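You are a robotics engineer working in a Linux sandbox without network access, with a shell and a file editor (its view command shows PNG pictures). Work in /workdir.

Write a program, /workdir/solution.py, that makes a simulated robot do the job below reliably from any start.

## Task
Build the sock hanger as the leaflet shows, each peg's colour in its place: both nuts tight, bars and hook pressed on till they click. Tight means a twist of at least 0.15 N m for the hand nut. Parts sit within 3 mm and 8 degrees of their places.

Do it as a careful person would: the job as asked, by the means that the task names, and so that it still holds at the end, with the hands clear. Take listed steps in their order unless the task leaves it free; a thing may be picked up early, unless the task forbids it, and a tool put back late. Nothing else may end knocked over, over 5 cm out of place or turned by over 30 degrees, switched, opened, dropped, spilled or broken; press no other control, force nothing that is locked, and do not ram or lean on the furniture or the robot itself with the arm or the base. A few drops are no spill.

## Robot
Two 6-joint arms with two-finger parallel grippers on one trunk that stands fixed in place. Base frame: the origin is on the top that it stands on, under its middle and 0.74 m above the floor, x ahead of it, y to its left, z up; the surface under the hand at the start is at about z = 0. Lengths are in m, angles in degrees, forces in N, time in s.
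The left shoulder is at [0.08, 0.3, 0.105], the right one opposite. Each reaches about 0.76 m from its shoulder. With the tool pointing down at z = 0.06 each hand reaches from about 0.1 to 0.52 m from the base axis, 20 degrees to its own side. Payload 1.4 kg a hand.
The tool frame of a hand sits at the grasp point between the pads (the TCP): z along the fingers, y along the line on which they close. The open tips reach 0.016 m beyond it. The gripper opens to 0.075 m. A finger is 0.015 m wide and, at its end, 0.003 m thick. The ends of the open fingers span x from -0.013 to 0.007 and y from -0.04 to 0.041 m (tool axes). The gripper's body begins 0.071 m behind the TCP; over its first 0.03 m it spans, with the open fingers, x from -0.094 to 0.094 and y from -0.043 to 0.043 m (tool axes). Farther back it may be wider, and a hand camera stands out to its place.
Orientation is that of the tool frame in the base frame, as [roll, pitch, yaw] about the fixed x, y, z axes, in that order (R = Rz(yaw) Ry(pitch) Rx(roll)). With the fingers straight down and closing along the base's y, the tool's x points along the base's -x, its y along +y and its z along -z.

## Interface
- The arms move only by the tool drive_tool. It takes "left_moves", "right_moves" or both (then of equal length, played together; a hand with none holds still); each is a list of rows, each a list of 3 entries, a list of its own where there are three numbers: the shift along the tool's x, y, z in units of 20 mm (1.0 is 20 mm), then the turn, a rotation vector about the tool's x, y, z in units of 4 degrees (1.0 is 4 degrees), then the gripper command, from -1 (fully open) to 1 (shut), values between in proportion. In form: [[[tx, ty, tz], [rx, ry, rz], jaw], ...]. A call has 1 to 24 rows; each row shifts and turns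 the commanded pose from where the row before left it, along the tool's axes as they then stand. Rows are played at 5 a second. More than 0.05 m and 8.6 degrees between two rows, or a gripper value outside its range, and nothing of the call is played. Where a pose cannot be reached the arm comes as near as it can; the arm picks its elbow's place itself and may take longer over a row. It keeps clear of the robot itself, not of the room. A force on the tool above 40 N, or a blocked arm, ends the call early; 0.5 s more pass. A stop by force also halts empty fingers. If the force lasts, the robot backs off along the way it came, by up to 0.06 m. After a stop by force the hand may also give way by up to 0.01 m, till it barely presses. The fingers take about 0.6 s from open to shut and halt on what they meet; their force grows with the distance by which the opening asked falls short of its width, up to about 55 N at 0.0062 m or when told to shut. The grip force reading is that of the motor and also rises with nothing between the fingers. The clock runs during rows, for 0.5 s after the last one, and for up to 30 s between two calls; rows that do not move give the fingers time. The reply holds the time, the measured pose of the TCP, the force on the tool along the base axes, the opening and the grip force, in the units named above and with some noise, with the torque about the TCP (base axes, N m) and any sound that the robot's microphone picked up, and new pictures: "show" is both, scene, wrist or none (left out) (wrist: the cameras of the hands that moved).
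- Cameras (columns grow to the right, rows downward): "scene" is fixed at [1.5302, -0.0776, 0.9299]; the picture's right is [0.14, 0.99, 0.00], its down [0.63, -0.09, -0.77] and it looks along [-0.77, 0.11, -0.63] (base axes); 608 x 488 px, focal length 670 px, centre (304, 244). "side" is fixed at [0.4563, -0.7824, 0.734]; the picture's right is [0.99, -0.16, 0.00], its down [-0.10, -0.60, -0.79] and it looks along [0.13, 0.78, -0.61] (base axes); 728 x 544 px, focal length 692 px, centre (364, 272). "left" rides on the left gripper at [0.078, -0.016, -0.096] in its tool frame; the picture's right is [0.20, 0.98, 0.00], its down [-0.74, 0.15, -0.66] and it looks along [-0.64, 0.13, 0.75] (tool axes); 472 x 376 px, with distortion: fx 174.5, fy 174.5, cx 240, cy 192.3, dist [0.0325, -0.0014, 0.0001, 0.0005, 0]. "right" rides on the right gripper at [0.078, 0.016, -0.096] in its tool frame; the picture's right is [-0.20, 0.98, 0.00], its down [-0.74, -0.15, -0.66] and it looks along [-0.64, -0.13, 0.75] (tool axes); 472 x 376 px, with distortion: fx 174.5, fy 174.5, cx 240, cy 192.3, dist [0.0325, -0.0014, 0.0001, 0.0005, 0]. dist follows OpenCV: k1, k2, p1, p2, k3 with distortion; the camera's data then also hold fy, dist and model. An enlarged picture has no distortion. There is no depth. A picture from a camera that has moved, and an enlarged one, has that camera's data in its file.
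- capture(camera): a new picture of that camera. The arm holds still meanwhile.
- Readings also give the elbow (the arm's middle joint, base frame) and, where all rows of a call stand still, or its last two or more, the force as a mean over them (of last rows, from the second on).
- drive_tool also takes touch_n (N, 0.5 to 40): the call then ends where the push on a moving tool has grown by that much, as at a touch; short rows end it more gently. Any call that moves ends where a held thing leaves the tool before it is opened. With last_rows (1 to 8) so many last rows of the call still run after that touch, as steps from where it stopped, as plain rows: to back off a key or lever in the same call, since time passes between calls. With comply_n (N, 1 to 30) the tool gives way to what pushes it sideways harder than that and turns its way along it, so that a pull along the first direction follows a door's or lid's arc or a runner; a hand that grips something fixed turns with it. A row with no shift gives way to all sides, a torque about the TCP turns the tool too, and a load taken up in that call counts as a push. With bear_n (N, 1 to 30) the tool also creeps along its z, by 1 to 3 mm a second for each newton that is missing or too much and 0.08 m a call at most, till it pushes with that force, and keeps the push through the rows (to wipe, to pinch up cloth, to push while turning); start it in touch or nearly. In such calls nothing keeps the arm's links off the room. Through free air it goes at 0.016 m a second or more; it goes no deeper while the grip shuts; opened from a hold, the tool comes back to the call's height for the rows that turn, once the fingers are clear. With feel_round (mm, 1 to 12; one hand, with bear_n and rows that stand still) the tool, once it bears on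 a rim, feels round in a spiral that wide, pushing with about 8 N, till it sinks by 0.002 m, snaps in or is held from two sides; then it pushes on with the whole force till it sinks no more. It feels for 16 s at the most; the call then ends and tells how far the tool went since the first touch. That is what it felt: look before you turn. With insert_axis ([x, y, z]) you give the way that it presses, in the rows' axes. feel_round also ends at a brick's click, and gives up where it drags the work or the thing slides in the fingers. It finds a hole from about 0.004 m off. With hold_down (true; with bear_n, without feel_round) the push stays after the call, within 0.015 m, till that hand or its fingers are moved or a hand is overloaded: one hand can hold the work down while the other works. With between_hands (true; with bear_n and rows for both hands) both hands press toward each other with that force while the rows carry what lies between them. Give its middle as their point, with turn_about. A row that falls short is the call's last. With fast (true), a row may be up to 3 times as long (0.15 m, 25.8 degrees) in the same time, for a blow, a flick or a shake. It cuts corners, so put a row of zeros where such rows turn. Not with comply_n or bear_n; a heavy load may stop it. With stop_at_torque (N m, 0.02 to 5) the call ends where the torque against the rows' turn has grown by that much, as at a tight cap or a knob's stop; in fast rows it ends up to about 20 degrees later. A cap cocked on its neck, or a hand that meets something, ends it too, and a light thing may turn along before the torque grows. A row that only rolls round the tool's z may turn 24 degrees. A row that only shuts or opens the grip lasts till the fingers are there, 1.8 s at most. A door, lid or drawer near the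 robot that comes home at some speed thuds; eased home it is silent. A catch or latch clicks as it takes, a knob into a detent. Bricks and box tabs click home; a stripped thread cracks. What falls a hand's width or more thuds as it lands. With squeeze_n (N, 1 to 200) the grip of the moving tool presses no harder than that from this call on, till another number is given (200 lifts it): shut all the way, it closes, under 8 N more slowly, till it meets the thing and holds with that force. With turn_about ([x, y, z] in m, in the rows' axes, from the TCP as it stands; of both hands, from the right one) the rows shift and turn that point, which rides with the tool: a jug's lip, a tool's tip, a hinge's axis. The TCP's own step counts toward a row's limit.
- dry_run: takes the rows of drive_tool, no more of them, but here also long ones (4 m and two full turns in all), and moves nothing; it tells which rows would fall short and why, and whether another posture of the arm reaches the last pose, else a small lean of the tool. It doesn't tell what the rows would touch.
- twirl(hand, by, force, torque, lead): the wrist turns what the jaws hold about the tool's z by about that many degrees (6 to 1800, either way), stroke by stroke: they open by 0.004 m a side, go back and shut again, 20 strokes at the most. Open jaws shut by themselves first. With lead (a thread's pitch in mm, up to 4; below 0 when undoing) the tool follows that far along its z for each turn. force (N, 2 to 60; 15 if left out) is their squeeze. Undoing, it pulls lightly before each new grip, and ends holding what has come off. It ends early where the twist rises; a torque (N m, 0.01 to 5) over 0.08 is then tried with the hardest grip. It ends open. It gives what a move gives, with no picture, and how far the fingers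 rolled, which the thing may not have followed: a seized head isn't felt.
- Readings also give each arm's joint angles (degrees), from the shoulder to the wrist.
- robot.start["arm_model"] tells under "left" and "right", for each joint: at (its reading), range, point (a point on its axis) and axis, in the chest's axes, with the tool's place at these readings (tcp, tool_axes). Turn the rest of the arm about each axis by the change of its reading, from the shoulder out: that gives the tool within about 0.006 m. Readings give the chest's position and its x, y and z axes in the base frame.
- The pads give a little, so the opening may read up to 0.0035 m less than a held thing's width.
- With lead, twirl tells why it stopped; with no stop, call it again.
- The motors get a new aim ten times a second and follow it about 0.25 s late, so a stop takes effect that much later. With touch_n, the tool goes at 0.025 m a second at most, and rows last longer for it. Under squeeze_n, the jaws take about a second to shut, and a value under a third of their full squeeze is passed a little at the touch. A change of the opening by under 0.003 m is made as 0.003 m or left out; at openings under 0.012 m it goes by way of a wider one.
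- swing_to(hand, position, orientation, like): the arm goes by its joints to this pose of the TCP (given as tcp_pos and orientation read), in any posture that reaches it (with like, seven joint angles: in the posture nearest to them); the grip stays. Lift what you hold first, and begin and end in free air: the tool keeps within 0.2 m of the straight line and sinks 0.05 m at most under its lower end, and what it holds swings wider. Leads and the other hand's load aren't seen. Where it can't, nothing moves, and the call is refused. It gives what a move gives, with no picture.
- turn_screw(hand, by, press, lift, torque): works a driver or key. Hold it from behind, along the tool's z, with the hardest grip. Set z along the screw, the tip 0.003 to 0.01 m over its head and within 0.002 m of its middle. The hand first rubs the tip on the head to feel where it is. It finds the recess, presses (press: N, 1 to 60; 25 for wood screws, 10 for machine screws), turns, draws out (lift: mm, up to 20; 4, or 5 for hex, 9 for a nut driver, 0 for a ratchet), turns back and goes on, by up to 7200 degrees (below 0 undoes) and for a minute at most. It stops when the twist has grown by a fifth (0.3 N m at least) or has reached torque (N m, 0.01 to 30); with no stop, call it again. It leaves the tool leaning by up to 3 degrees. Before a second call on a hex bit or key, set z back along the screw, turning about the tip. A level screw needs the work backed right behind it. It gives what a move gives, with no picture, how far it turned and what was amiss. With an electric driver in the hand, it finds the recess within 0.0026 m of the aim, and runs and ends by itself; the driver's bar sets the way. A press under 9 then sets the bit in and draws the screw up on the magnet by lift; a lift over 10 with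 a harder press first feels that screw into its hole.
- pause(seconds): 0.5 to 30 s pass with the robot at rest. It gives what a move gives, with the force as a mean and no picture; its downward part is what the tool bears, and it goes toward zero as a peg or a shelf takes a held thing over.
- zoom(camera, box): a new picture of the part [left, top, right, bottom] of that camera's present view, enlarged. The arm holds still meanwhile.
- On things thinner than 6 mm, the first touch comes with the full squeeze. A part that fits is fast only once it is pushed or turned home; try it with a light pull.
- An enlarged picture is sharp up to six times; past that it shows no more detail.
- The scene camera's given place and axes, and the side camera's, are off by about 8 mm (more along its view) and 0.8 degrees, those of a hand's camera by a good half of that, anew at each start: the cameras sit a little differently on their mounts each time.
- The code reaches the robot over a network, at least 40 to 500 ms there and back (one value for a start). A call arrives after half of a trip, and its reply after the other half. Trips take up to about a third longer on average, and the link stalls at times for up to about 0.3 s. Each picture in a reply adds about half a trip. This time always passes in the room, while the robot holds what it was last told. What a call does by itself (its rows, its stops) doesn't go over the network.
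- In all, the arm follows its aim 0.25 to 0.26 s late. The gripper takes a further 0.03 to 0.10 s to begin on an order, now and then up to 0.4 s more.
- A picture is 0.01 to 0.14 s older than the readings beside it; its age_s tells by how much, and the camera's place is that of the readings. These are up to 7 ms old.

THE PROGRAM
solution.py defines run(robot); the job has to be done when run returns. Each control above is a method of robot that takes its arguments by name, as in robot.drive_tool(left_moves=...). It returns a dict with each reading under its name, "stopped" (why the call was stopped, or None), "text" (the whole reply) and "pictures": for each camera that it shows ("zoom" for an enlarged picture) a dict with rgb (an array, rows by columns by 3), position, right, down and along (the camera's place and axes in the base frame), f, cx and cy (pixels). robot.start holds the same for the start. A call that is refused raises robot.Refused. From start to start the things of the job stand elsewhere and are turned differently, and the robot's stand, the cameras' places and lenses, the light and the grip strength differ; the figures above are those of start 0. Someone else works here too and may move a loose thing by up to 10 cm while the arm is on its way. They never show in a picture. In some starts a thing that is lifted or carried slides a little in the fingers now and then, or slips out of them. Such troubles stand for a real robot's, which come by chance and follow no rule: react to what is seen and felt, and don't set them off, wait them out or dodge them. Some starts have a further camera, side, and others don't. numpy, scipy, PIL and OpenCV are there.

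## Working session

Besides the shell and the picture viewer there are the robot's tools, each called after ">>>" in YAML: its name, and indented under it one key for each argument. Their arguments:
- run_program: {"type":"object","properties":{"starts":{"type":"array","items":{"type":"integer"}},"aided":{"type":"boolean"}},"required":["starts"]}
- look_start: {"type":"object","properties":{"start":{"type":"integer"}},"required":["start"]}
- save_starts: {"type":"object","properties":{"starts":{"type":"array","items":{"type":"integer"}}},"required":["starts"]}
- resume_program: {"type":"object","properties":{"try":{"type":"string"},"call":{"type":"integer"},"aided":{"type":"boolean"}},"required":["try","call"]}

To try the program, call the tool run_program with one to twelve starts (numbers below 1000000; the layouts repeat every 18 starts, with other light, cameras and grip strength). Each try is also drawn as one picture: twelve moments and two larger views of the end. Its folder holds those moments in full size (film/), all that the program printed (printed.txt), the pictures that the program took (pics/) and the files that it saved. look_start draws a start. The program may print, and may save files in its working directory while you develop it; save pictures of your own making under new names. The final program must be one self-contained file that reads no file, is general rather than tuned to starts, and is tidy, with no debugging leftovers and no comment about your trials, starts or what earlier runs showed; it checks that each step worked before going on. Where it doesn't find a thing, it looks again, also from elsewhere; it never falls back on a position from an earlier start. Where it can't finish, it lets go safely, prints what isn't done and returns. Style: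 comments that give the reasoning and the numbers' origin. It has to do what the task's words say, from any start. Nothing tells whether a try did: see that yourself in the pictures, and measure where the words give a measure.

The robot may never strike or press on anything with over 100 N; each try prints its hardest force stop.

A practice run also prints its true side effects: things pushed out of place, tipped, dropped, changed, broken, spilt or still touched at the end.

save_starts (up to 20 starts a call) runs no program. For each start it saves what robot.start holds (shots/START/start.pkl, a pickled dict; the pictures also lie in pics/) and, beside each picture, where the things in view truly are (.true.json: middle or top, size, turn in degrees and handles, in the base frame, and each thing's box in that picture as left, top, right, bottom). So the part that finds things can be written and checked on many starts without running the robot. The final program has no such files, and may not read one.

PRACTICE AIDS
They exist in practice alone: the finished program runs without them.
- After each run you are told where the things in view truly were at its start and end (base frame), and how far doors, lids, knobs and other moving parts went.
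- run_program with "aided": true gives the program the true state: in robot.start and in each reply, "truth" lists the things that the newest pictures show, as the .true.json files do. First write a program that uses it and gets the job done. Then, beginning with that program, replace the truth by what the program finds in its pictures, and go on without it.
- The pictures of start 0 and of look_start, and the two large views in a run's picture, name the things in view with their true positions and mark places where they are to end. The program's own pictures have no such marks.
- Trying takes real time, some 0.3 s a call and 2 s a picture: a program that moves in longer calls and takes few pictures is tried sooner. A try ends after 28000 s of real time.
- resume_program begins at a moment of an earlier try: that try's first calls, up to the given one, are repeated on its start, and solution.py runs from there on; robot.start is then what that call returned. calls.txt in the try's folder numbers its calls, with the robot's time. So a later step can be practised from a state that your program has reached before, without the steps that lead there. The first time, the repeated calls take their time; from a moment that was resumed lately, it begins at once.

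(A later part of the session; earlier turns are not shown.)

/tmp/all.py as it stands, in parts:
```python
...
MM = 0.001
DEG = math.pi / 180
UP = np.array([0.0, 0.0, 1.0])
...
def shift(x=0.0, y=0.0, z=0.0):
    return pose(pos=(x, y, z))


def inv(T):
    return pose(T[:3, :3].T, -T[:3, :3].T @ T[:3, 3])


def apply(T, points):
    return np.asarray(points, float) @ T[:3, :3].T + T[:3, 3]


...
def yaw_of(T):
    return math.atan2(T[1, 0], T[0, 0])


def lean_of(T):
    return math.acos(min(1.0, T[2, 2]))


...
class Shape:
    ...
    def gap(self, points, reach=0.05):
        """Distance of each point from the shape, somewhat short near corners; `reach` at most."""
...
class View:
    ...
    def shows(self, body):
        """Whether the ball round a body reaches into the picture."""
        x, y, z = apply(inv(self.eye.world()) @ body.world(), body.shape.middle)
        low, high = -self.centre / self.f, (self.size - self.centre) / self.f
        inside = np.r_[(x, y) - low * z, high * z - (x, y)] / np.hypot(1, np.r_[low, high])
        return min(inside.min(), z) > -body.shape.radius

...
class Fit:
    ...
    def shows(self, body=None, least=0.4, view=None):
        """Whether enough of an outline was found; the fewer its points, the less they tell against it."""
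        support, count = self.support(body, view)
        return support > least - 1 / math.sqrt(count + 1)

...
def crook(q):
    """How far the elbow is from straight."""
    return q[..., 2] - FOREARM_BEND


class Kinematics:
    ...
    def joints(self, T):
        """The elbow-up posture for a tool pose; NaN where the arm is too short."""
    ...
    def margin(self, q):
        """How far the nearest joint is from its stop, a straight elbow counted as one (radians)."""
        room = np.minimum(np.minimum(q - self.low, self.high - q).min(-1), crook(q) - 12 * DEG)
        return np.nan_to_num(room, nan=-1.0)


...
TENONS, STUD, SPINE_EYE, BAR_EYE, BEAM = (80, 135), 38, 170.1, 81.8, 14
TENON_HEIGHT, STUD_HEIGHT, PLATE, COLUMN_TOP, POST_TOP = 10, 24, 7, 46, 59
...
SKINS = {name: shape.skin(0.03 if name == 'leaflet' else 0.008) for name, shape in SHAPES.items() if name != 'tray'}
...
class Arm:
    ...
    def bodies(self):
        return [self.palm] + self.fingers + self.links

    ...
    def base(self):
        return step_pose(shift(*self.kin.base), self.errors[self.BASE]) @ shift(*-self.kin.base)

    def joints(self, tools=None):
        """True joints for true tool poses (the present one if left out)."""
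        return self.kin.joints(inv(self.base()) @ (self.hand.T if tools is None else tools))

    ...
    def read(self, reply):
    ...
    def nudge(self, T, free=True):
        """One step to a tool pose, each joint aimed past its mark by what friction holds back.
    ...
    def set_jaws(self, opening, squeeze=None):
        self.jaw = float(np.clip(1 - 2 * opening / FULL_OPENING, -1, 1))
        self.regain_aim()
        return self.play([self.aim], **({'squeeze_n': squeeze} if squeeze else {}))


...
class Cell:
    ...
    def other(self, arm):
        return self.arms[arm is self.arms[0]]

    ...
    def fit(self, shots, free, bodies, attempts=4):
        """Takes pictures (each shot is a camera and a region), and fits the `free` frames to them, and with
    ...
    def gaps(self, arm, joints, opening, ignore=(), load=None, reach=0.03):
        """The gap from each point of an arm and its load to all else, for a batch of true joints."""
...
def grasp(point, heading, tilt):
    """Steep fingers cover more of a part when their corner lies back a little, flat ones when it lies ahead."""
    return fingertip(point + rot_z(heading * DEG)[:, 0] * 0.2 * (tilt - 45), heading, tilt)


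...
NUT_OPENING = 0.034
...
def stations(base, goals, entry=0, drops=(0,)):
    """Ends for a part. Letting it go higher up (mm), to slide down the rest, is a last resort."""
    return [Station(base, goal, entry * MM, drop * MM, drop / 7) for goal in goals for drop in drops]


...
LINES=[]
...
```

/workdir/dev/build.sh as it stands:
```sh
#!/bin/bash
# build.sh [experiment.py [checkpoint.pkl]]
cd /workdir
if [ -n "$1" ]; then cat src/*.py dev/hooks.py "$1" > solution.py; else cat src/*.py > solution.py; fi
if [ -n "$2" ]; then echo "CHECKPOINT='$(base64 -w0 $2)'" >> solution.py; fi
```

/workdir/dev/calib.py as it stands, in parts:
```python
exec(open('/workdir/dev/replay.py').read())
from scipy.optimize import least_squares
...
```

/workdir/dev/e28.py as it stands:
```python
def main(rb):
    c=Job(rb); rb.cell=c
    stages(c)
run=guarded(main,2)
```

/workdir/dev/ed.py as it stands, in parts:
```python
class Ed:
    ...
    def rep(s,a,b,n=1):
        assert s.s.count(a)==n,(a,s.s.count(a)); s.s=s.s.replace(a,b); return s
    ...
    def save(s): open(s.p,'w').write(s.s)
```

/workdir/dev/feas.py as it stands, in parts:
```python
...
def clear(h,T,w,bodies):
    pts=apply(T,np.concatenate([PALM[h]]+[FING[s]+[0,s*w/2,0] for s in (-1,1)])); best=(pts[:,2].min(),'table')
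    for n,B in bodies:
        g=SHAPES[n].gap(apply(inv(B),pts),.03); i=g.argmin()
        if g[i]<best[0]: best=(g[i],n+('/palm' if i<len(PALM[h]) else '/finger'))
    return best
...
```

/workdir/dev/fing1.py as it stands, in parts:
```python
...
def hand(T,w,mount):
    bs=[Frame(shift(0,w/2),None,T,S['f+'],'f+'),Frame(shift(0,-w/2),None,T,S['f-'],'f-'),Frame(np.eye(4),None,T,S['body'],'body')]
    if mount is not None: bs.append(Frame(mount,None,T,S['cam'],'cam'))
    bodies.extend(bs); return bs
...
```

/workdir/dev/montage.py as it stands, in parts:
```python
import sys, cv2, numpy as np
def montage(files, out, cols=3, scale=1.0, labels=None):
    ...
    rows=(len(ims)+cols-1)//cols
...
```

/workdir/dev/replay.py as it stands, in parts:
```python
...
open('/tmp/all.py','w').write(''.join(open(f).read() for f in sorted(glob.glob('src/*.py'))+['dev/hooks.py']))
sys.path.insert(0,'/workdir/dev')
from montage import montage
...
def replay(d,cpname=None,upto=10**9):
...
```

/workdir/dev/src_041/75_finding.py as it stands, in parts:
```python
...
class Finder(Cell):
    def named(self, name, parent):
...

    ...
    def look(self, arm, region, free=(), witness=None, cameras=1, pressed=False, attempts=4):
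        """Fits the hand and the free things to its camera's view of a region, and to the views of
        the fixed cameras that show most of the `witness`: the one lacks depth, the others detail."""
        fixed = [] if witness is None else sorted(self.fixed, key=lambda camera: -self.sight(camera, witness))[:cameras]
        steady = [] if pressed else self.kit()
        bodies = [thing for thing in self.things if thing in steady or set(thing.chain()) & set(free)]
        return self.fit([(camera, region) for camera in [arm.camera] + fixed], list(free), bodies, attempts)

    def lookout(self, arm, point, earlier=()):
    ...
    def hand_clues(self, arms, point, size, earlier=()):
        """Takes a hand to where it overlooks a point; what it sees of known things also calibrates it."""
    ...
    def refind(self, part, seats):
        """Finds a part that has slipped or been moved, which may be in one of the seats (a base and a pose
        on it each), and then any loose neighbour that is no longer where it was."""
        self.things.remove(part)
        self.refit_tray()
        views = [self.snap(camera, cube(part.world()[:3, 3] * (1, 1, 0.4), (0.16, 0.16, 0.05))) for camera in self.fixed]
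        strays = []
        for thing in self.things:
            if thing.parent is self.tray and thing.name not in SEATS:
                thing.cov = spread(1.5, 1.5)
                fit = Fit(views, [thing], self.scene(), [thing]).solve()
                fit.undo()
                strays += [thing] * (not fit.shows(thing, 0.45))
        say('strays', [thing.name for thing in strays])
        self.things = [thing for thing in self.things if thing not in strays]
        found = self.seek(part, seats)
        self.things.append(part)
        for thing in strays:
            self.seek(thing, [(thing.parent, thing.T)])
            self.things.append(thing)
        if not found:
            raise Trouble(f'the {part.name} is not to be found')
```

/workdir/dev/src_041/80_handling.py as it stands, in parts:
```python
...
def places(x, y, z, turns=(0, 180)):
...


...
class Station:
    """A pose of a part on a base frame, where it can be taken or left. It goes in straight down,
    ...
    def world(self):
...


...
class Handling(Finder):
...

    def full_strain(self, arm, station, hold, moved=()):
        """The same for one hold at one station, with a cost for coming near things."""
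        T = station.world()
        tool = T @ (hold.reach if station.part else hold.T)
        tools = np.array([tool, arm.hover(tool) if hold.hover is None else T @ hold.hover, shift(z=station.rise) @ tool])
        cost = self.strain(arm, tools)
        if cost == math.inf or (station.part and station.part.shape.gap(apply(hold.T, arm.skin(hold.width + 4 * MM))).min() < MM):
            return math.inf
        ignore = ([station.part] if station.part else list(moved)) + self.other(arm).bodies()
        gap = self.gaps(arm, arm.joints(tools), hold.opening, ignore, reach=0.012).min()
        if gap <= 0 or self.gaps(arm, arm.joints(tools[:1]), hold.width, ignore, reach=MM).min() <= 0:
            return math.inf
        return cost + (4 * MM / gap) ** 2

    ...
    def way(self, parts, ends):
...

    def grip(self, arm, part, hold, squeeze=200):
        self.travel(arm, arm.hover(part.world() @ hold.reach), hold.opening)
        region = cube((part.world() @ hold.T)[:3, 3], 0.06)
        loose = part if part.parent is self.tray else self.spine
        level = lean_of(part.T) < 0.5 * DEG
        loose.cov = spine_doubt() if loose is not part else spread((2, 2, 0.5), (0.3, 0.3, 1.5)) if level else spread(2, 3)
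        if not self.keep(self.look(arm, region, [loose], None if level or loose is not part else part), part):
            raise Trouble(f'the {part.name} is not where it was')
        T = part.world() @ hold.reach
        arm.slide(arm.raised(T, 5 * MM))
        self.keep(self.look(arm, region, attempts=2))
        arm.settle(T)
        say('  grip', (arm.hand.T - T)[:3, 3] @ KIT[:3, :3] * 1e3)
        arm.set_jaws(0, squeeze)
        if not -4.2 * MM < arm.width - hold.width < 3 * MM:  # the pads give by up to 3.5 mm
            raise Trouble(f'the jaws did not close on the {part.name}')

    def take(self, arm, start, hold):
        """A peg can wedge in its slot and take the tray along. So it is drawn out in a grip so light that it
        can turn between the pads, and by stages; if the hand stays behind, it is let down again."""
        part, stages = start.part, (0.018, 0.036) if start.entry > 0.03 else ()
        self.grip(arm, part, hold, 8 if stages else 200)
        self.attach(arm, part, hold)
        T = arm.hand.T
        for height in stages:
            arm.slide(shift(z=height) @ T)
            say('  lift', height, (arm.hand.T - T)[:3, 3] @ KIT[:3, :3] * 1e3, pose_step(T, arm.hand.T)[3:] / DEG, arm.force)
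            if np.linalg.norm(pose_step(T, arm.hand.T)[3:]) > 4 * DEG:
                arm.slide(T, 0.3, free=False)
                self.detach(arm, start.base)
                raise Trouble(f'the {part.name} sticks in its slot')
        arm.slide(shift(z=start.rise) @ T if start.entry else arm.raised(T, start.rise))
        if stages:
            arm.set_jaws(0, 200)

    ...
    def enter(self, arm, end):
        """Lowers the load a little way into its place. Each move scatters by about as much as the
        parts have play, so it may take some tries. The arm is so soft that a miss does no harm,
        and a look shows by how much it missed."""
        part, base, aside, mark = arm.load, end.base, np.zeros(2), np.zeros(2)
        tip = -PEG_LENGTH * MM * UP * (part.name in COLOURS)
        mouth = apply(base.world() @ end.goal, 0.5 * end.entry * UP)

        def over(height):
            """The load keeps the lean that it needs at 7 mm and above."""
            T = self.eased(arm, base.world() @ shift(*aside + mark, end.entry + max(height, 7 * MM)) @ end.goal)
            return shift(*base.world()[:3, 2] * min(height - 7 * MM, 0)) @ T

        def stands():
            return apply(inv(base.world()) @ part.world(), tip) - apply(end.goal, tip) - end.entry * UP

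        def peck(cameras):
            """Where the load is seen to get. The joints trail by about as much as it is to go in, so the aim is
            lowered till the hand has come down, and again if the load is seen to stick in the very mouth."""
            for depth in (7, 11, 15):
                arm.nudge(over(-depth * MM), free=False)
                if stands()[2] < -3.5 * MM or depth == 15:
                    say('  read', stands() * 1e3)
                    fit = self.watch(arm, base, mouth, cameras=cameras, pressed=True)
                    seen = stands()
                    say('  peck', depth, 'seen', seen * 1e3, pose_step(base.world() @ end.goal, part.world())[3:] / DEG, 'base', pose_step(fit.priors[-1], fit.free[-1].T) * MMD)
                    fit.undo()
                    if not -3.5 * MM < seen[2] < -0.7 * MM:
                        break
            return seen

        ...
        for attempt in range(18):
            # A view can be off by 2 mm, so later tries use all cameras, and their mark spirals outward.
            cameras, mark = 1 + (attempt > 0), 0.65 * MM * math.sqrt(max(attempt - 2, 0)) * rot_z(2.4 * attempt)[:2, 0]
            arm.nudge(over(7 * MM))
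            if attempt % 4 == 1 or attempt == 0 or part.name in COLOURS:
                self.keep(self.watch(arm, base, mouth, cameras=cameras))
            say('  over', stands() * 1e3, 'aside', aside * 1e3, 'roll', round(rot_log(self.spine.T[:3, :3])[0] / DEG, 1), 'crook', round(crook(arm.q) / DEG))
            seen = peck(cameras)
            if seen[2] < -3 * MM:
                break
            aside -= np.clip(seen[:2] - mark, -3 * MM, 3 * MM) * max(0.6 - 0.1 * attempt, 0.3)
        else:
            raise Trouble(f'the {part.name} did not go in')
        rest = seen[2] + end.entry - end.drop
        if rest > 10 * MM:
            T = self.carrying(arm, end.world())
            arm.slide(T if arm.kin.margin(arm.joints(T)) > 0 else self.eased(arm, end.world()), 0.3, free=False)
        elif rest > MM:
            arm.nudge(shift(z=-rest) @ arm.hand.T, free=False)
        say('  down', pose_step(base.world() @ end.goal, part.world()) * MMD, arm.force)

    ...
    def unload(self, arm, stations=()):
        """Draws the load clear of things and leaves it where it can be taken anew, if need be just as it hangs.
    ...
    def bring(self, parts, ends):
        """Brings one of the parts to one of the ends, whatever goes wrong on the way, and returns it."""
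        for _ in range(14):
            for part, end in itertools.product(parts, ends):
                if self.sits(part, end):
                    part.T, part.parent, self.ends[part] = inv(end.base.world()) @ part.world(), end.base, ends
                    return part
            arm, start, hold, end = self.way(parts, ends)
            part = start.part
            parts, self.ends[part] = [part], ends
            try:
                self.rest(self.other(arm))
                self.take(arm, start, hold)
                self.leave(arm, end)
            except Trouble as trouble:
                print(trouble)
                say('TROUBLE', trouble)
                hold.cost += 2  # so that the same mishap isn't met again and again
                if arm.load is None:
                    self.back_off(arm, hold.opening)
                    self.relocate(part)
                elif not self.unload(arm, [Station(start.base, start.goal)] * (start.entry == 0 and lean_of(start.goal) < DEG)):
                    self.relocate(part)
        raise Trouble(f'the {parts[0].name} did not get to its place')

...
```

```bash
cd /workdir; dev/build.sh dev/e28.py; cat dev/pecks.py | head -30; for s in 0 4 6 7 12 15 16 17; do echo "== $s"; grep -v "\] fit " runs/041_start$s/trace.txt | awk '/checkpoint staged/{f=1} /checkpoint loose/{f=0} /checkpoint post/{f=1} /checkpoint nut2/{f=0} /checkpoint back/{f=1} f' | grep -E "peck|down|\] (bar|hook|nut) \[.*spine" | sed -E 's/ base .*//; s/ spine .*//' | cut -c1-100 | head -34 | awk '{$1="";$2=""; printf "%s |", $0} /(bar|nut|hook) \[/{print ""}' | tr -s ' '; done
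```

```text
"""pecks.py RUN : pecks per placement"""
import sys,glob,re,collections
out=collections.defaultdict(list)
for d in sorted(glob.glob(f'/workdir/runs/{sys.argv[1]}_start*'),key=lambda d:int(d.split('start')[-1])):
    row=[]; cur=None
    for l in open(d+'/trace.txt'):
        m=re.search(r'\] plan (\w+) .*?\(\'(\w)',l)
        if m:
            cur=[m[1][:3]+m[2].upper(),0]; row.append(cur)
        if '  peck' in l: cur[1]+=1
        if 'TROUBLE' in l and cur: cur[0]+='!'
    print(d.split('start')[-1],' '.join(f'{a}{b}' for a,b in row if b or '!' in a))
== 0
 peck 15 seen [-1.52 5.33 0.57] [3.02 0.85 0.11] | peck 7 seen [3.58 2.34 0.21] [1.59 0.29 0.23] | peck 15 seen [0.85 6.5 0.84] [3.25 0.36 0.17] | peck 11 seen [1.87 2.99 0.39] [2.43 0.27 0.22] | peck 11 seen [ 0.06 -0.1 -8.56] [1.82 0.09 0.07] | down [-2.82 -2.36 0.74 0.63 0.13 0.09] [-1.6 0.8 1.7] | bar [-0.04 0. 1.22 -1.33 1.14 0.35] |
 peck 11 seen [ 0.53 -0.29 -4.07] [0.8 0.04 0.21] | down [-0.65 1.31 0.68 0.26 0.09 0.18] [ 0.2 -0.6 1.8] | bar [ 0.11 0.2 1.16 -1.17 0.9 -0.05] |
 peck 7 seen [-0.66 0.75 -2.96] [ 0.96 -0.11 -0.05] | peck 11 seen [-0.72 2.36 -9.78] [ 0.22 -0.04 0.21] | down [ 0.59 1.36 -1.25 0.22 -0.05 0.11] [1.5 0.6 2.6] | bar [ 0.09 0.22 1.18 -1.25 1.11 0.8 ] |
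 peck 7 seen [ 1.32 3.69 -2.84] [ 0.96 0.07 -0.61] | peck 11 seen [ 1.5 2.14 -3.87] [ 0.8 0.01 -0.18] | down [ 2.31 3.09 1.75 0.69 -0.55 0. ] [-1. 0.3 1.1] | bar [ 1.04 0.03 -2.24 -1.95 0.05 -3.58] |
== 4
 peck 7 seen [ 0.29 0.15 -4.2 ] [-1.03 -0.12 -0.17] | down [-0.9 0.4 1.05 0.18 -0.21 -0.06] [0.5 1.4 1.8] | bar [-0.44 -0.28 1.1 0.56 3.1 -0.47] |
 peck 7 seen [ 0.69 -0.21 -7.9 ] [ 0.18 0.25 -0.12] | down [-0.8 0.22 1.73 0.35 -0.1 -0.02] [0.3 0.6 1.9] | bar [-0.62 -0.12 0.92 0.17 3.15 -0.45] |
 peck 7 seen [-0.58 0.14 -7.71] [-0.82 0.18 -0.19] | down [-0.43 0.07 1.83 0.1 -0.03 -0.14] [ 0.8 -0.1 1.1] | bar [-0.3 -0.3 1.19 0.5 -1.89 1.38] |
 peck 11 seen [ 0.63 0.37 -8.5 ] [-0.54 -0.23 -0.13] | down [-0.64 -0.83 -0.21 -0.04 -0.08 -0. ] [ 0.1 -1.1 1.9] | bar [-0.72 -0.48 1.45 0.37 -1.83 0.22] |
 peck 7 seen [ 0.92 -0.3 -5.87] [ 0. -0.52 0.01] | down [ 0.69 0.75 11.13 -0.1 0.11 0.05] [ 0.4 -0.1 -0.6] | nut [ 0.71 -0.03 6.2 0.55 0.27 0.07] |
 peck 7 seen [ 0.58 0.13 -6.21] [-0.1 -0.76 -0.08] | down [ 0.47 0.95 9.74 0.24 0.13 -0.07] [-3.1 1. 0.3] | nut [-1.19 0.07 6. -0.33 1.51 0.28] |
 peck 7 seen [ 0.08 0.33 -8.8 ] [ 0.75 -0.51 0.23] | down [ 0.49 0.16 4.8 -0.08 0.04 -0.09] [ 3.9 -2.4 1.6] | hook [ 0.5 0.52 1.7 -0.37 1.05 -2.75] |
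 hook [-0.25 -0.26 0.22 -0.38 1.16 -2.52] |
== 6
 peck 11 seen [-0.37 0.01 -8.72] [-0.9 -0.38 0.09] | down [-0.06 0.03 -1.27 0.11 -0.02 0.07] [-1. -1.4 1.1] | bar [ 0.04 -0.55 1.39 0.23 -1.27 -0.18] |
 peck 11 seen [ 0.73 0.6 -8.16] [ 0.68 0.22 -0.49] | down [ 0.2 0.02 -0.15 0.13 0.01 -0.19] [-0.4 -1.3 0.5] | bar [ 0.12 -0.09 1.19 -0.46 1.58 0.06] |
 peck 11 seen [ 0.21 0.55 -8.27] [ 1.19 -0.65 -0.02] | down [ 0.68 0.91 -1.44 0.05 -0.12 -0.02] [-0.3 0.3 2.7] | bar [ 0.42 0.42 1.32 -0.64 1.2 -0.34] |
 peck 7 seen [-0.26 0.99 -1.1 ] [-0.53 0.42 0.37] | peck 11 seen [-0.48 1.15 -1.18] [-0.38 0.29 0.13] | peck 15 seen [-0.23 1.27 -0.89] [-0.71 0.19 0.07] | peck 11 seen [ 0.46 0.03 -8.61] [-0.6 -0.08 -0.18] | down [-0.72 -0.4 0.04 -0.19 0.18 0.06] [-0.1 -1. 0.9] | bar [-0.54 -0.17 1.39 0.57 -1.87 -0.66] |
 peck 7 seen [ 0.02 -0.73 -11.65] [-0.75 -1.23 0.17] | down [ 0.88 -0.84 6.84 -0.59 -0.36 -0.04] [4.6 3.6 1.4] | nut [ 0.31 -0.11 6.01 0.12 -0.1 -0.04] |
 peck 7 seen [-0.05 0.24 -7.21] [-0.14 0.09 -0.33] | down [-0.42 0.58 9.17 0. 0.12 -0.21] [-0.4 0. 2.6] | nut [-0.22 -0.29 5.8 -1.71 0.89 -0.28] |
 peck 7 seen [ 0.58 0.56 -4.44] [ 0.17 -0.31 0.18] | down [ 1.16 0.54 6.98 0.16 -0.39 0.28] [ 3.1 -2.4 1.2] | hook [ 0.58 0.14 0.63 -1. 0.68 0.2 ] |
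 hook [ 0.17 0.05 -0.04 -1.15 0.92 -2.27] |
== 7
 peck 15 seen [ 0.43 0.91 -1.05] [ 2.09 0.44 -0.09] | peck 15 seen [-0.98 7.16 0.79] [3.22 0.33 0.13] | peck 11 seen [ 0.18 0.16 -8.43] [ 0.83 0.45 -0.02] | down [ 0.25 0.06 0.79 0.36 0.03 -0.06] [ 0.2 -0.2 2.7] | bar [-0.63 -0.08 0.73 0.12 0.66 0.42] |
 peck 7 seen [ 0.53 0.52 -8.29] [-0.14 -0.14 0.09] | down [ 0.37 0.18 1.47 -0.28 -0.07 0.1 ] [1.7 0.8 1.3] | bar [0.05 0.17 0.99 0.23 0.96 0.34] |
 peck 7 seen [ 2.36 1.9 -3.56] [-1.09 0.02 -0.24] | down [-0.36 -1.31 0.04 0.04 -0.06 -0.12] [ 0.2 -1.2 3.1] | bar [-0.09 -0.27 1.19 0.04 -1.02 1.69] |
 peck 15 seen [ 0.54 1.62 -0.72] [ 2.21 -0.96 0.4 ] | peck 15 seen [1.59 1.38 0.44] [ 1.73 -1.61 0.29] | peck 7 seen [ 1.06 0.84 -1.14] [ 0.47 -0.84 0.03] | peck 11 seen [ 1.04 0.88 -7.65] [ 0.42 -0.76 0.14] | down [ 0.01 -0.24 -0.35 0.32 -0.25 -0.05] [2. 0.2 2.2] | bar [0.63 0.96 2.28 1.28 1.25 0.29] |
 peck 11 seen [1.41 5.04 0.13] [-1.47 -2.99 -0.23] | peck 11 seen [-0.4 -0.83 -9.59] [-1.07 -1.3 0.01] | down [0.31 0.05 7.38 0.23 0.4 0.06] [3.4 1.2 1. ] | nut [ 0.59 -0.24 6.58 0.27 1.06 0.29] |
 peck 7 seen [2.54 1.22 0.64] [ 1.25 -0.57 0.2 ] | peck 11 seen [ 0.28 -0.04 -5.67] [ 1.48 -0.58 0.05] | down [ 0.69 -0.6 7.17 0.31 -0.37 -0.03] [-0.5 1.3 1. ] | nut [ 0.81 -0.25 6.2 1.04 0.12 -0.07] |
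 peck 7 seen [-0.13 -0.86 -6.95] [-0.29 0.28 -0.06] | down [-0.49 0.31 1.42 -0.37 0.44 0.11] [-1.6 -0.7 -0.5] | hook [-0.13 -1.36 1.78 0.75 0.61 1.86] |
 hook [-0. 0.15 0.34 0.75 0.81 -1.01] |
== 12
 peck 7 seen [ 1.79 1.08 -6.05] [ 0.8 -0.07 -0.3 ] | down [ 1.05 0.05 1.99 0.05 0.06 -0.32] [-1.5 -2. 1. ] | bar [-0.15 0.04 1.21 0.03 -0.1 0.03] |
 peck 7 seen [ 0.5 0.06 -3.84] [-0.3 0.01 0.17] | down [ 0.32 -0.36 1.42 -0.1 -0.1 0.15] [1.6 2.1 1.8] | bar [-0.4 -0.29 1.29 -0.03 -0.24 0.32] |
 peck 7 seen [ 0.15 -0.21 -8.7 ] [-0.71 -0.18 0.15] | down [-0.5 0.17 1.23 -0.17 -0.16 -0.07] [3. 0.4 3.2] | bar [-0.31 0.02 1.33 -0.01 -0.63 0.07] |
 peck 11 seen [ 0.15 0.44 -8.6 ] [ 0.22 -0.61 0.05] | down [ 0.62 1.11 -0.13 0.25 -0.12 -0.09] [1.1 0.7 0.8] | bar [ 0.22 0.52 1.36 -0.08 0.66 -0.2 ] |
 peck 15 seen [ 1.49 4.63 -0.44] [-0.39 -0.38 -0.14] | peck 7 seen [-0.24 -0.94 -6.8 ] [-0.69 -0.11 -0.18] | down [-0.33 -0.54 10.94 -0.14 0.01 -0.18] [5.5 2.8 2.2] | nut [-0.25 -0.3 5.9 0.34 0.07 -0.35] |
 peck 7 seen [-0.3 -0.39 -6.74] [-0.19 0.2 -0.02] | down [-0.18 0.65 10.36 0.05 0.1 -0. ] [-1. -0.1 1.1] | nut [-0.19 0.23 5.94 -0. 0.58 -0.03] |
 peck 7 seen [ 0.35 -0.38 -6.87] [-0.33 0.22 0.02] | down [ 0.99 0.53 3.8 -0.1 -0.08 0.23] [-1.4 0.5 1. ] | hook [ 0.3 -0.85 0.97 -0.36 0.43 1.16] |
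 hook [ 0.21 0.2 0.24 -0.52 0.84 -1.18] |
== 15
 peck 7 seen [-0.07 -0.08 -8.42] [-0.24 -0.18 0.02] | down [ 0.1 -0.45 1.97 -0.26 -0.18 0. ] [-0.7 -1. 1.5] | bar [-0.13 -0.24 1.03 -0.33 0.61 0.12] |
 peck 7 seen [-0.36 -0.01 -7.94] [ 0.64 -0.05 0.26] | down [ 0.13 0.21 1.99 0.45 -0.01 -0.02] [ 0.7 -0.6 1.5] | bar [-0.03 0.03 1.33 0.22 -0.75 0.31] |
 peck 7 seen [ 0.31 0.65 -6.67] [-0.27 -0.05 0.02] | down [-0.62 -0.73 1.72 0.23 -0.08 -0.21] [-2.3 -1.8 0.5] | bar [-0.29 -0.34 1.35 0.42 -1.24 -0.08] |
 peck 15 seen [-0.28 0.88 -0.76] [2.68 0.73 1.39] | peck 11 seen [2.62 3.13 0.22] [ 1.21 -1.09 0.18] | peck 11 seen [ 0.14 0.13 -8.97] [ 0.4 -0.24 0.24] | down [-0.35 -0.41 -0.91 0.1 -0.12 0.15] [3.9 0. 2.2] | bar [ 0.39 0.46 1.52 -0.37 1.27 0.81] |
 peck 11 seen [ 1.71 2.85 -0.42] [-0.03 -0.13 0.06] | peck 7 seen [-0.12 -1.03 -7.15] [-0.81 -0.17 0. ] | down [ 0.1 -0.89 10.06 -0.23 -0.17 -0.02] [6.1 2.9 1.4] | nut [-0.17 -0.26 5.84 0.44 -0.14 0.03] |
 peck 7 seen [-0.26 0.4 -5.74] [-0.83 -1.31 0.04] | down [-0.55 0.24 9.44 -0.21 -0.15 0.13] [ 0.3 -1.2 0.7] | nut [ 0.2 -0.13 6. 0.06 -1.88 -0.04] |
 hook [ 1.25 1.5 -0. -0. 0. -3.67] |
 peck 7 seen [ 0.24 0.24 -9.93] [ 0.08 0.41 -0.06] | down [ 0.67 -0.04 3.84 0.03 0.44 -0.01] [ 5.3 -4.2 2.6] | hook [ 0.3 0.44 0.76 -0.38 0.32 -0.93] |
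 hook [-0. 0.22 0.02 -0.4 0.71 -1.64] |
== 16
 peck 7 seen [-0.39 0.61 -3.01] [-0.58 -0.54 0.09] | peck 11 seen [-0.59 0.67 -8.81] [ 0.2 -0.46 0.11] | down [ 0.53 -0.74 -0.67 -0.06 -0.28 0.19] [1.6 1.7 3.1] | bar [ 0.65 -0.54 0.95 1.46 -0.9 -0.16] |
 peck 7 seen [ 1.7 0.95 -3.78] [ 0.3 -1.53 -0.17] | down [ 2.06 0.39 2.91 0.16 -0.43 -0.23] [-2.5 -2.9 -0.2] | bar [ 0.25 0.48 1.27 -1.33 -3.63 -0.89] |
 peck 7 seen [ 0.88 1.13 -3.82] [-1.13 0.28 -0.62] | down [ 0.27 -0.47 -1.91 0.32 -0.27 -0.02] [-2.9 -0.8 0.7] | bar [-1.13 -0.7 1.42 0.83 4.84 -0.25] |
 peck 11 seen [ 0.84 1.05 -1.23] [-0.51 0.58 -0.23] | peck 15 seen [1.24 1.64 0. ] [-0.96 0.87 -0.25] | peck 11 seen [ 0.32 0.46 -6.09] [-0.66 0.62 -0.13] | down [-0.27 -0.84 2.03 -0.39 0.35 0.13] [-0.5 -0.2 0.2] | bar [-0.98 -0.5 1.29 0.82 3.48 -0.76] |
 peck 11 seen [ 0.03 0.73 -8.18] [ 0.03 0.18 -0.36] | down [ 0.56 -0.1 8.13 0.06 -0.26 -0.14] [1.3 0.4 2.2] | nut [0.12 0.15 6.12 0.47 0.7 0.13] |
 peck 7 seen [ 0.21 -0.42 -8.13] [0.02 0.01 0.05] | down [-0.35 -0.74 8.89 -0.06 0.06 0.09] [ 1.4 -0.5 2.4] | nut [ 0.48 0.29 5.32 -0.24 1.19 -0.3 ] |
 peck 7 seen [ 0.47 1.43 -6.88] [ 0.04 -0.07 0.21] | down [ 0.3 1.18 4.58 0.17 -0.02 0.23] [ 2.3 -1.2 0.4] | hook [-0.11 1.88 2.17 -1.53 0.15 -1.5 ] |
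 hook [-0.57 0.16 0.03 -1.68 0.01 -1.66] |
== 17
 peck 15 seen [-1.27 5.63 0.48] [-2.77 0.37 0.15] | peck 11 seen [ 0.72 0.04 -8.34] [-0.66 0.56 -0.24] | down [-0.7 0.91 0.5 -0.26 0.05 0.01] [0.2 0.4 2.3] | bar [-0.5 0.11 1.21 0.41 2.04 -0.01] |
 peck 11 seen [ 1.69 0.81 -7.71] [-0.61 0.48 0.07] | down [-1.21 -0.89 0.15 -0.24 0.21 -0.09] [0.4 1.2 2.2] | bar [-0.29 -0.55 1.24 0.43 -1.88 0.14] |
 peck 7 seen [ 0.18 -0.08 -3.63] [-0.41 0.62 0.17] | down [-1.6 -1.85 4.48 -0.32 0.25 0.01] [-2.3 -0.5 1.1] | bar [ -2.67 -0.05 -14.33 2.97 -1.75 -3.23] |
 peck 15 seen [0.9 4.74 1.19] [-3. 1.18 0.09] | peck 15 seen [0.08 4.18 1.73] [-2.95 0.61 0.74] | peck 11 seen [0.35 0.55 1.42] [-2.8 0.47 0.7 ] | peck 11 seen [0.95 1.53 1.89] [-3.59 0.54 0.49] | peck 11 seen [-1.67 -1.44 0.62] [-3.58 0.61 0.9 ] | peck 15 seen [2.22 2.49 1.82] [-3.95 0.74 -0.73] | peck 15 seen [-0.83 0.85 2.19] [-4.68 0.45 -0.25] | peck 11 seen [-2.84 -2.47 0.37] [-4.58 0.42 0.53] | peck 7 seen [ 1.1 -1.6 1.4] [-4.49 0.53 0.53] | peck 11 seen [-1.61 -0.55 1.37] [-1.62 0.29 0.12] | peck 11 seen [ 0.91 -1.05 1.33] [-3. 0.52 0.28] | peck 7 seen [-0.17 1.64 0.84] [-3.81 0.38 -0.38] | peck 11 seen [-2.68 -0.55 0.91] [-4.57 0.6 0.77] | peck 11 seen [ 3.36 -0.26 2.2 ] [-2.42 0.2 -0.11] | peck 11 seen [-0.08 1.75 1.57] [-3.68 0.57 0.06] | peck 11 seen [-0.02 -3.35 0.53] [-3.6 0.18 0.73] | peck 11 seen [2.5 2.28 1.42] [-4.31 0.52 0.35] | peck 15 seen [-2.76 3.04 0.94] [-3.8 0.42 -1.18] |
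```

```bash
cd /workdir; cp -r src dev/src_042; cat > /tmp/p1.py <<'EOF'
import sys; sys.path.insert(0,'/workdir/dev')
from ed import Ed
e=Ed('src/80_handling.py')
# F7
e.rep("""                elif not self.unload(arm, [Station(start.base, start.goal)] * (start.entry == 0 and lean_of(start.goal) < DEG)):
""","""                elif not self.unload(arm, [Station(start.base, start.goal)] if start.entry == 0 and lean_of(start.goal) < DEG else []):
""")
# F1
e.rep("""        ignore = ([station.part] if station.part else list(moved)) + self.other(arm).bodies()
""","""        if station.part and not np.allclose(hold.reach, hold.T) and self.room_for(station.part, tool @ inv(hold.T)) < 8 * MM:
            return math.inf  # as the jaws turn the part, it would sweep a neighbour away
        ignore = ([station.part] if station.part else list(moved)) + self.other(arm).bodies()
""")
e.rep("""    def full_strain(self""","""    def room_for(self, part, T):
        \"\"\"The gap between a part, if it were at T, and the other loose things.\"\"\"
        return min(thing.shape.gap(apply(inv(thing.world()) @ T, SKINS[part.name])).min()
                   for thing in self.things if thing not in (part, self.tray))

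    def full_strain(self""")
e.rep("def grip(self, arm, part, hold, squeeze=200):","def grip(self, arm, part, hold, hard=True):")
e.rep("""        arm.set_jaws(0, squeeze)
        if not -4.2""","""        arm.set_jaws(0, 7)  # slowly at first, or a long part that the jaws turn is flung round
        if hard:
            arm.set_jaws(0, 200)
        if not -4.2""")
e.rep("self.grip(arm, part, hold, 8 if stages else 200)","self.grip(arm, part, hold, hard=not stages)")
# F4
e.rep("[loose], None if level or loose is not part else part), part):","[loose], part), part):")
# F2
e.rep("""        mouth = apply(base.world() @ end.goal, 0.5 * end.entry * UP)
""","""        mouth = apply(base.world() @ end.goal, 0.5 * end.entry * UP)
        shallow = end.entry - end.drop < 0.01
        deep = 6 * MM if shallow else 3.5 * MM  # a part that is let go less far in can tip off
""")
e.rep("""lowered till the hand has come down, and again if the load is seen to stick in the very mouth.\"\"\"
            for depth in (7, 11, 15):""","""lowered till the hand has come down, and again if the load is seen to stick near the mouth.\"\"\"
            for depth in (7, 10, 12, 15) if shallow else (7, 11, 15):""")
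e.rep("if not -3.5 * MM < seen[2] < -0.7 * MM:","if not -deep < seen[2] < -0.7 * MM:")
e.rep("            if seen[2] < -3 * MM:\n","            if seen[2] < 0.5 * MM - deep:\n")
e.rep("""        rest = seen[2] + end.entry - end.drop
        if rest > 10 * MM:
""","""        if not shallow:
""")
e.rep("""        elif rest > MM:
            arm.nudge(shift(z=-rest) @ arm.hand.T, free=False)
""","")
e.save()
e=Ed('src/75_finding.py')
e.rep("strays += [thing] * (not fit.shows(thing, 0.45))","strays += [] if fit.shows(thing, 0.45) else [thing]")
e.rep("""        return self.fit([(camera, region) for camera in [arm.camera] + fixed], list(free), bodies, attempts)
""","""        shots = [(camera, np.r_[region, apply(witness.world(), witness.shape.corners)]) for camera in fixed]
        return self.fit([(arm.camera, region)] + shots, list(free), bodies, attempts)
""")
e.save()
EOF
python3 /tmp/p1.py; grep -n "\] \* (\|\] \* [a-z]" src/*.py | cut -c1-170
cat > /tmp/t1.py <<'EOF'
exec(open('/workdir/dev/replay.py').read())
import sys
for s in map(int,sys.argv[1:]):
    c=replay(f'041_start{s}','staged')
    clues=[]
    for x in (-0.02,0.2): clues+=c.hand_clues(c.arms[1:],apply(c.tray.T,(x,0,0.05)),0.13,clues)
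    LINES.clear(); print('==',s)
    for x in (-TENONS[1],-TENONS[0],TENONS[0],TENONS[1]):
        ends=stations(c.spine,places(x,0,0),TENON_HEIGHT,[3]); parts=c.named('bar',c.tray)
        for leg in range(3):
            try: arm,start,hold,end=c.way(parts,ends)
            except Trouble as t: print(t); break
            p=start.part; ask=round(yaw_of(hold.reach@inv(hold.T))/DEG)
            print('  ',x,'u',round(p.T[0,3]*1e3),'y',round(hold.T[1,3]*1e3),'askew',ask,LINES[-1].split('plan bar')[1][:210].replace('array',''))
            p.T,p.parent=end.goal.copy(),end.base; parts=[p]
            if end in ends: break
EOF
export OMP_NUM_THREADS=1 OPENBLAS_NUM_THREADS=1; (python3 /tmp/t1.py 0 1 3 4 5 6 > /tmp/o1.txt 2>&1 &) ; python3 /tmp/t1.py 7 8 12 15 16 17 > /tmp/o2.txt 2>&1; sleep 20; cat /tmp/o1.txt /tmp/o2.txt | grep -v "^   -135\|^   -80" | sed -E "s/\.0//g" | cut -c1-200
```

```text
src/30_vision.py:105:        a, b = a + t0[:, None] * (b - a), a + t1[:, None] * (b - a)
src/30_vision.py:115:        core = shape.a[edge] + t[:, None] * run
src/30_vision.py:121:        local = core + shape.r[edge, None] * bulge
src/30_vision.py:150:        rate = np.c_[self.normal, -np.sum(self.normal * cam[:, :2], 1) / cam[:, 2]] * self.view.f / cam[:, 2:]
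src/30_vision.py:168:            at = (self.start + aside * pitch * self.normal[:, ::-1] * (1, -1))[:, None] + along[:, None] * self.normal[:, None]
src/60_arm.py:96:        return (self.errors[self.OFFSET] + self.errors[self.PLAY] + self.errors[self.SAG] * self.torques(q)
src/60_arm.py:97:                - self.errors[self.SLACK] * np.where(way, way, self.slack))
src/70_cell.py:28:        pull = (rates @ (miss[:, :1] * weight).transpose(0, 2, 1)).ravel() + 0.002 * (bend.T @ bend @ path)[1:-1].ravel()
src/75_finding.py:11:    along = np.sum(off[..., 1:] * hue, -1)
src/75_finding.py:12:    across = np.linalg.norm(off[..., 1:] - along[..., None] * hue, axis=-1)
src/75_finding.py:56:        return self.rating[row, column] * (inside & (np.linalg.norm(local, axis=-1) < self.depth[row, column] + 4 * MM))
src/75_finding.py:174:        Ts = Ts[np.sum((Ts @ face)[:, :3, 2] * unit(clues[0].view.eye.T[:3, 3] - Ts[:, :3, 3]), 1) > 0.15]
src/75_finding.py:220:            view = self.snap(camera, cube(self.arms[0].foot.T[:3, 3] * (1, 1, 0), (0.09, 0.15, 0.02)))
src/75_finding.py:232:                                               for eye in eyes for dx in (-1, 1) for dy in (-2, 2)] * np.full(3, MM))
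src/75_finding.py:249:        top = np.maximum(above[2] + rays[:, 2] * first_hits(self.things, above, rays)[0], 0).reshape(CELLS.shape[:2])
src/75_finding.py:410:        clues, last = [], part.world()[:3, 3] * (1, 1, 0) + 0.05 * UP
src/75_finding.py:429:        views = [self.snap(camera, cube(part.world()[:3, 3] * (1, 1, 0.4), (0.16, 0.16, 0.05))) for camera in self.fixed]
src/80_handling.py:358:            fit = self.look(arm, cube(point, 0.045), [part] + (holders or [self.tray] * pressed), part, cameras, pressed, attempts)
src/80_handling.py:387:            return shift(*base.world()[:3, 2] * min(height - 7 * MM, 0)) @ T
== 0
   80 u 306 y -92 askew 0  3.3 36 [('right', [306, -0, 20], (50, 91), 42), ('right', [80, -0, 91], (50, 91), 88)]
   135 u 347 y -92 askew -12  5.7 20 [('right', [347, -0, 20], (50, 91), 36), ('right', [135, -0, 91], (50, 91), 78)]
== 1
   80 u 305 y 93 askew -3  6.7 28 [('right', [305, 0, 20], (56, 90), 32), ('right', [80, -0, 91], (56, 89), 85)]
   135 u 346 y 93 askew -18  10 8 [('right', [346, 0, 20], (56, 90), 29), ('right', [135, -0, 91], (56, 89), 75)]
== 3
   80 u 306 y 92 askew 0  3.4 42 [('right', [306, 0, 20], (50, 90), 40), ('right', [80, 0, 91], (50, 90), 88)]
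   135 u 347 y 92 askew -15  5.9 24 [('right', [347, 0, 20], (50, 89), 38), ('right', [135, 0, 91], (50, 90), 78)]
== 4
   80 u 306 y 92 askew -3  4.7 30 [('right', [306, 0, 20], (50, 89), 34), ('right', [80, -0, 91], (50, 89), 83)]
   135 u 347 y 93 askew -12  7.2 16 [('right', [347, 0, 20], (56, 89), 38), ('right', [135, 0, 91], (56, 89), 82)]
== 5
   80 u 305 y -93 askew -3  5.5 30 [('right', [305, -0, 20], (56, 90), 41), ('right', [80, 0, 91], (56, 90), 88)]
   135 u 346 y 93 askew -18  8.1 16 [('right', [346, -0, 20], (56, 90), 38), ('right', [135, 0, 91], (56, 90), 78)]
== 6
   80 u 306 y -92 askew -3  3.9 38 [('right', [306, 0, 20], (50, 90), 40), ('right', [80, -0, 91], (50, 90), 85)]
   135 u 347 y 93 askew -9  6.5 24 [('right', [347, 0, 20], (56, 90), 39), ('right', [135, -0, 91], (56, 90), 84)]
== 7
   80 u 306 y 92 askew -3  4.3 30 [('right', [306, 1, 20], (50, 90), 36), ('right', [80, 0, 91], (50, 90), 84)]
   135 u 347 y -93 askew -12  7 18 [('right', [347, 0, 20], (56, 90), 39), ('right', [135, 0, 91], (56, 90), 83)]
== 8
   80 u 305 y 92 askew 0  3.1 40 [('right', [305, -0, 20], (50, 90), 45), ('right', [80, -0, 91], (50, 90), 90)]
   135 u 346 y -92 askew -9  5.2 24 [('right', [346, -0, 20], (50, 90), 36), ('right', [135, -0, 91], (50, 90), 81)]
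== 12
   80 u 306 y 92 askew -3  4.2 34 [('right', [306, 1, 20], (50, 92), 37), ('right', [80, -0, 91], (50, 91), 84)]
   135 u 347 y -93 askew -9  6.9 20 [('right', [347, 0, 20], (56, 92), 36), ('right', [135, -0, 91], (56, 91), 83)]
== 15
   80 u 306 y 92 askew -3  3.9 38 [('right', [306, 0, 20], (50, 90), 40), ('right', [80, 0, 91], (50, 90), 86)]
   135 u 347 y -93 askew -9  6.6 24 [('right', [347, 0, 20], (56, 90), 39), ('right', [135, 0, 91], (56, 90), 85)]
== 16
   80 u 306 y 92 askew 0  3.8 36 [('right', [306, 0, 20], (50, 90), 37), ('right', [80, 0, 91], (50, 90), 86)]
   135 u 347 y 92 askew -18  6.4 24 [('right', [347, -0, 20], (50, 90), 37), ('right', [135, 0, 91], (50, 90), 76)]
== 17
   80 u 307 y 92 askew -3  4 38 [('right', [307, 0, 20], (50, 90), 39), ('right', [80, -0, 91], (50, 90), 86)]
   135 u 347 y -93 askew -9  6.6 22 [('right', [347, 0, 20], (56, 90), 38), ('right', [135, -0, 91], (56, 90), 84)]
```

```bash
cd /workdir; cat dev/strokes.py; ls runs/04*/cp_post.pkl runs/039*/cp_post.pkl runs/038*/cp_post.pkl | tr '\n' ' '; python3 dev/strokes.py 2>&1 | tail -5; sed -n 1,96p src/40_kinematics.py | grep -n "def crook" -A6
```

```text
import sys
exec(open('/workdir/dev/lg.py').read())
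for run in sys.argv[1:]:
    d,S,LOG,FF,K=load(run)
    rows={'left':[],'right':[]}
    prev={}
    for i,(n,name,kw,r,note) in enumerate(LOG):
        if name=='drive_tool' and kw.get('squeeze_n') in (15,40,45,50,55):
            h='right' if 'right_moves' in kw else 'left'
            nx=[e for e in LOG[i+1:i+4] if e[1]=='drive_tool']
            T0=rd(LOG[i-1][3],h) if h+'_tcp_pos' in LOG[i-1][3] else rd(r,h)
            T=rd(r,h); T2=rd(nx[0][3],h)
            tip=lambda T: apply(T,(6*MM,0,TIP*MM))[2]*1e3
            rows[h].append((crook(K[h].joints(T))/DEG,crook(K[h].joints(T2))/DEG,tip(T),tip(T)-tip(T0),tip(T2),kw['squeeze_n']))
    for h in rows:
        a=np.array(rows[h])
        if len(a): print(run,h,len(a),'crook',a[:,0].mean().round(),a[:,1].mean().round(),'z sd at grip',np.std(np.diff(a[:,2])/1.414).round(1),'jump on shutting',np.abs(a[:,3]).max().round(1),'z sd end',np.std(np.diff(a[:,4])/1.414).round(1))
runs/038_start11/cp_post.pkl runs/038_start2/cp_post.pkl runs/038_start3/cp_post.pkl runs/038_start4/cp_post.pkl runs/038_start6/cp_post.pkl runs/038_start8/cp_post.pkl runs/039_start10/cp_post.pkl runs/039_start13/cp_post.pkl runs/039_start14/cp_post.pkl runs/039_start3/cp_post.pkl runs/039_start8/cp_post.pkl runs/039_start9/cp_post.pkl runs/041_start12/cp_post.pkl runs/041_start15/cp_post.pkl runs/041_start16/cp_post.pkl runs/041_start3/cp_post.pkl runs/041_start4/cp_post.pkl runs/041_start6/cp_post.pkl runs/041_start7/cp_post.pkl runs/041_start8/cp_post.pkl 33:def crook(q):
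34-    """How far the elbow is from straight."""
35-    return q[..., 2] - FOREARM_BEND
36-
37-
38-class Kinematics:
39-    """Joint vectors hold the six real joints (radians): swing, shoulder, elbow, wrist pitch,
```

```bash
cd /workdir; export OMP_NUM_THREADS=1 OPENBLAS_NUM_THREADS=1; python3 dev/strokes.py 041_start{3,4,6,7,8,12,15,16} 039_start{9,10,13,14} 2>&1 | grep right
cat > /tmp/t2.py <<'EOF'
exec(open('/workdir/dev/replay.py').read())
for run,cp in [(f'041_start{s}','post') for s in (3,4,6,7,8,12,15,16)]+[('041_start1','staged'),('041_start0','loose'),('041_start5','staged'),('041_start17','staged')]:
    c=replay(run,cp); stud=apply(c.spine.world(),(STUD*MM,0,0)); out=[]
    for arm in c.arms:
      for lim in (28,33,36,40,44):
        headings = math.degrees(math.atan2(*(stud - arm.kin.base)[1::-1])) + np.arange(90, -91, -3); best=(0,0)
        for tl in range(35,66,5):
            tools = np.array([grasp(np.array([0, 0, PLATE + 11]), h, tl) for h in headings]); j=arm.joints(shift(*stud)@tools)
            free=(arm.kin.margin(j)>5*DEG)&(crook(j)>lim*DEG)
            if free.any(): free[free]=c.gaps(arm,j[free],NUT_OPENING,c.other(arm).bodies(),reach=.012).min(1)>4*MM
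            for r in np.split(np.arange(len(tools)),np.nonzero(np.diff(free))[0]+1):
                if free[r[0]]: best=max(best,(3*len(r)-3,tl))
        out.append('%d/%d'%best)
      out.append('|')
    print(run,*out)
EOF
python3 /tmp/t2.py
```

```text
041_start3 right 36 crook 29.0 81.0 z sd at grip 2.0 jump on shutting 3.2 z sd end 2.1
041_start4 right 35 crook 35.0 85.0 z sd at grip 2.1 jump on shutting 9.3 z sd end 1.9
041_start6 right 42 crook 30.0 70.0 z sd at grip 2.1 jump on shutting 6.9 z sd end 2.1
041_start7 right 38 crook 27.0 78.0 z sd at grip 3.5 jump on shutting 6.6 z sd end 2.9
041_start8 right 11 crook 26.0 79.0 z sd at grip 9.4 jump on shutting 7.5 z sd end 4.8
041_start12 right 40 crook 28.0 70.0 z sd at grip 2.2 jump on shutting 7.5 z sd end 2.1
041_start15 right 35 crook 28.0 79.0 z sd at grip 3.1 jump on shutting 9.1 z sd end 2.7
041_start16 right 35 crook 32.0 78.0 z sd at grip 2.3 jump on shutting 6.9 z sd end 2.2
039_start9 right 35 crook 37.0 85.0 z sd at grip 1.8 jump on shutting 6.4 z sd end 2.1
039_start10 right 39 crook 28.0 75.0 z sd at grip 2.4 jump on shutting 6.9 z sd end 2.0
039_start13 right 39 crook 33.0 73.0 z sd at grip 2.9 jump on shutting 6.6 z sd end 2.8
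039_start14 right 39 crook 28.0 76.0 z sd at grip 1.8 jump on shutting 3.9 z sd end 1.7
041_start3 30/45 24/45 21/45 18/50 18/50 | 66/65 66/65 66/65 66/65 66/65 |
041_start4 27/45 27/45 27/45 27/45 24/45 | 66/65 66/65 66/65 66/65 66/65 |
041_start6 27/45 24/45 21/50 21/50 21/50 | 63/65 63/65 63/65 63/65 63/65 |
041_start7 33/40 27/45 27/45 27/45 27/45 | 66/65 66/65 66/65 66/65 66/65 |
041_start8 27/45 27/45 27/45 27/45 24/45 | 69/65 69/65 69/65 69/65 69/65 |
041_start12 30/45 30/45 27/45 21/45 18/50 | 63/65 63/65 63/65 63/65 63/65 |
041_start15 27/45 27/45 27/45 27/45 21/50 | 66/65 66/65 66/65 66/65 66/65 |
041_start16 27/45 27/45 27/45 27/45 24/45 | 69/65 69/65 69/65 69/65 69/65 |
041_start1 96/55 96/55 90/55 84/55 81/55 | 120/55 114/65 114/65 111/65 111/65 |Traceback (most recent call last):
  File "/tmp/t2.py", line 3, in <module>
    c=replay(run,cp); stud=apply(c.spine.world(),(STUD*MM,0,0)); out=[]
  File "<string>", line 34, in replay
FileNotFoundError: [Errno 2] No such file or directory: 'runs/041_start0/cp_loose.pkl'
```

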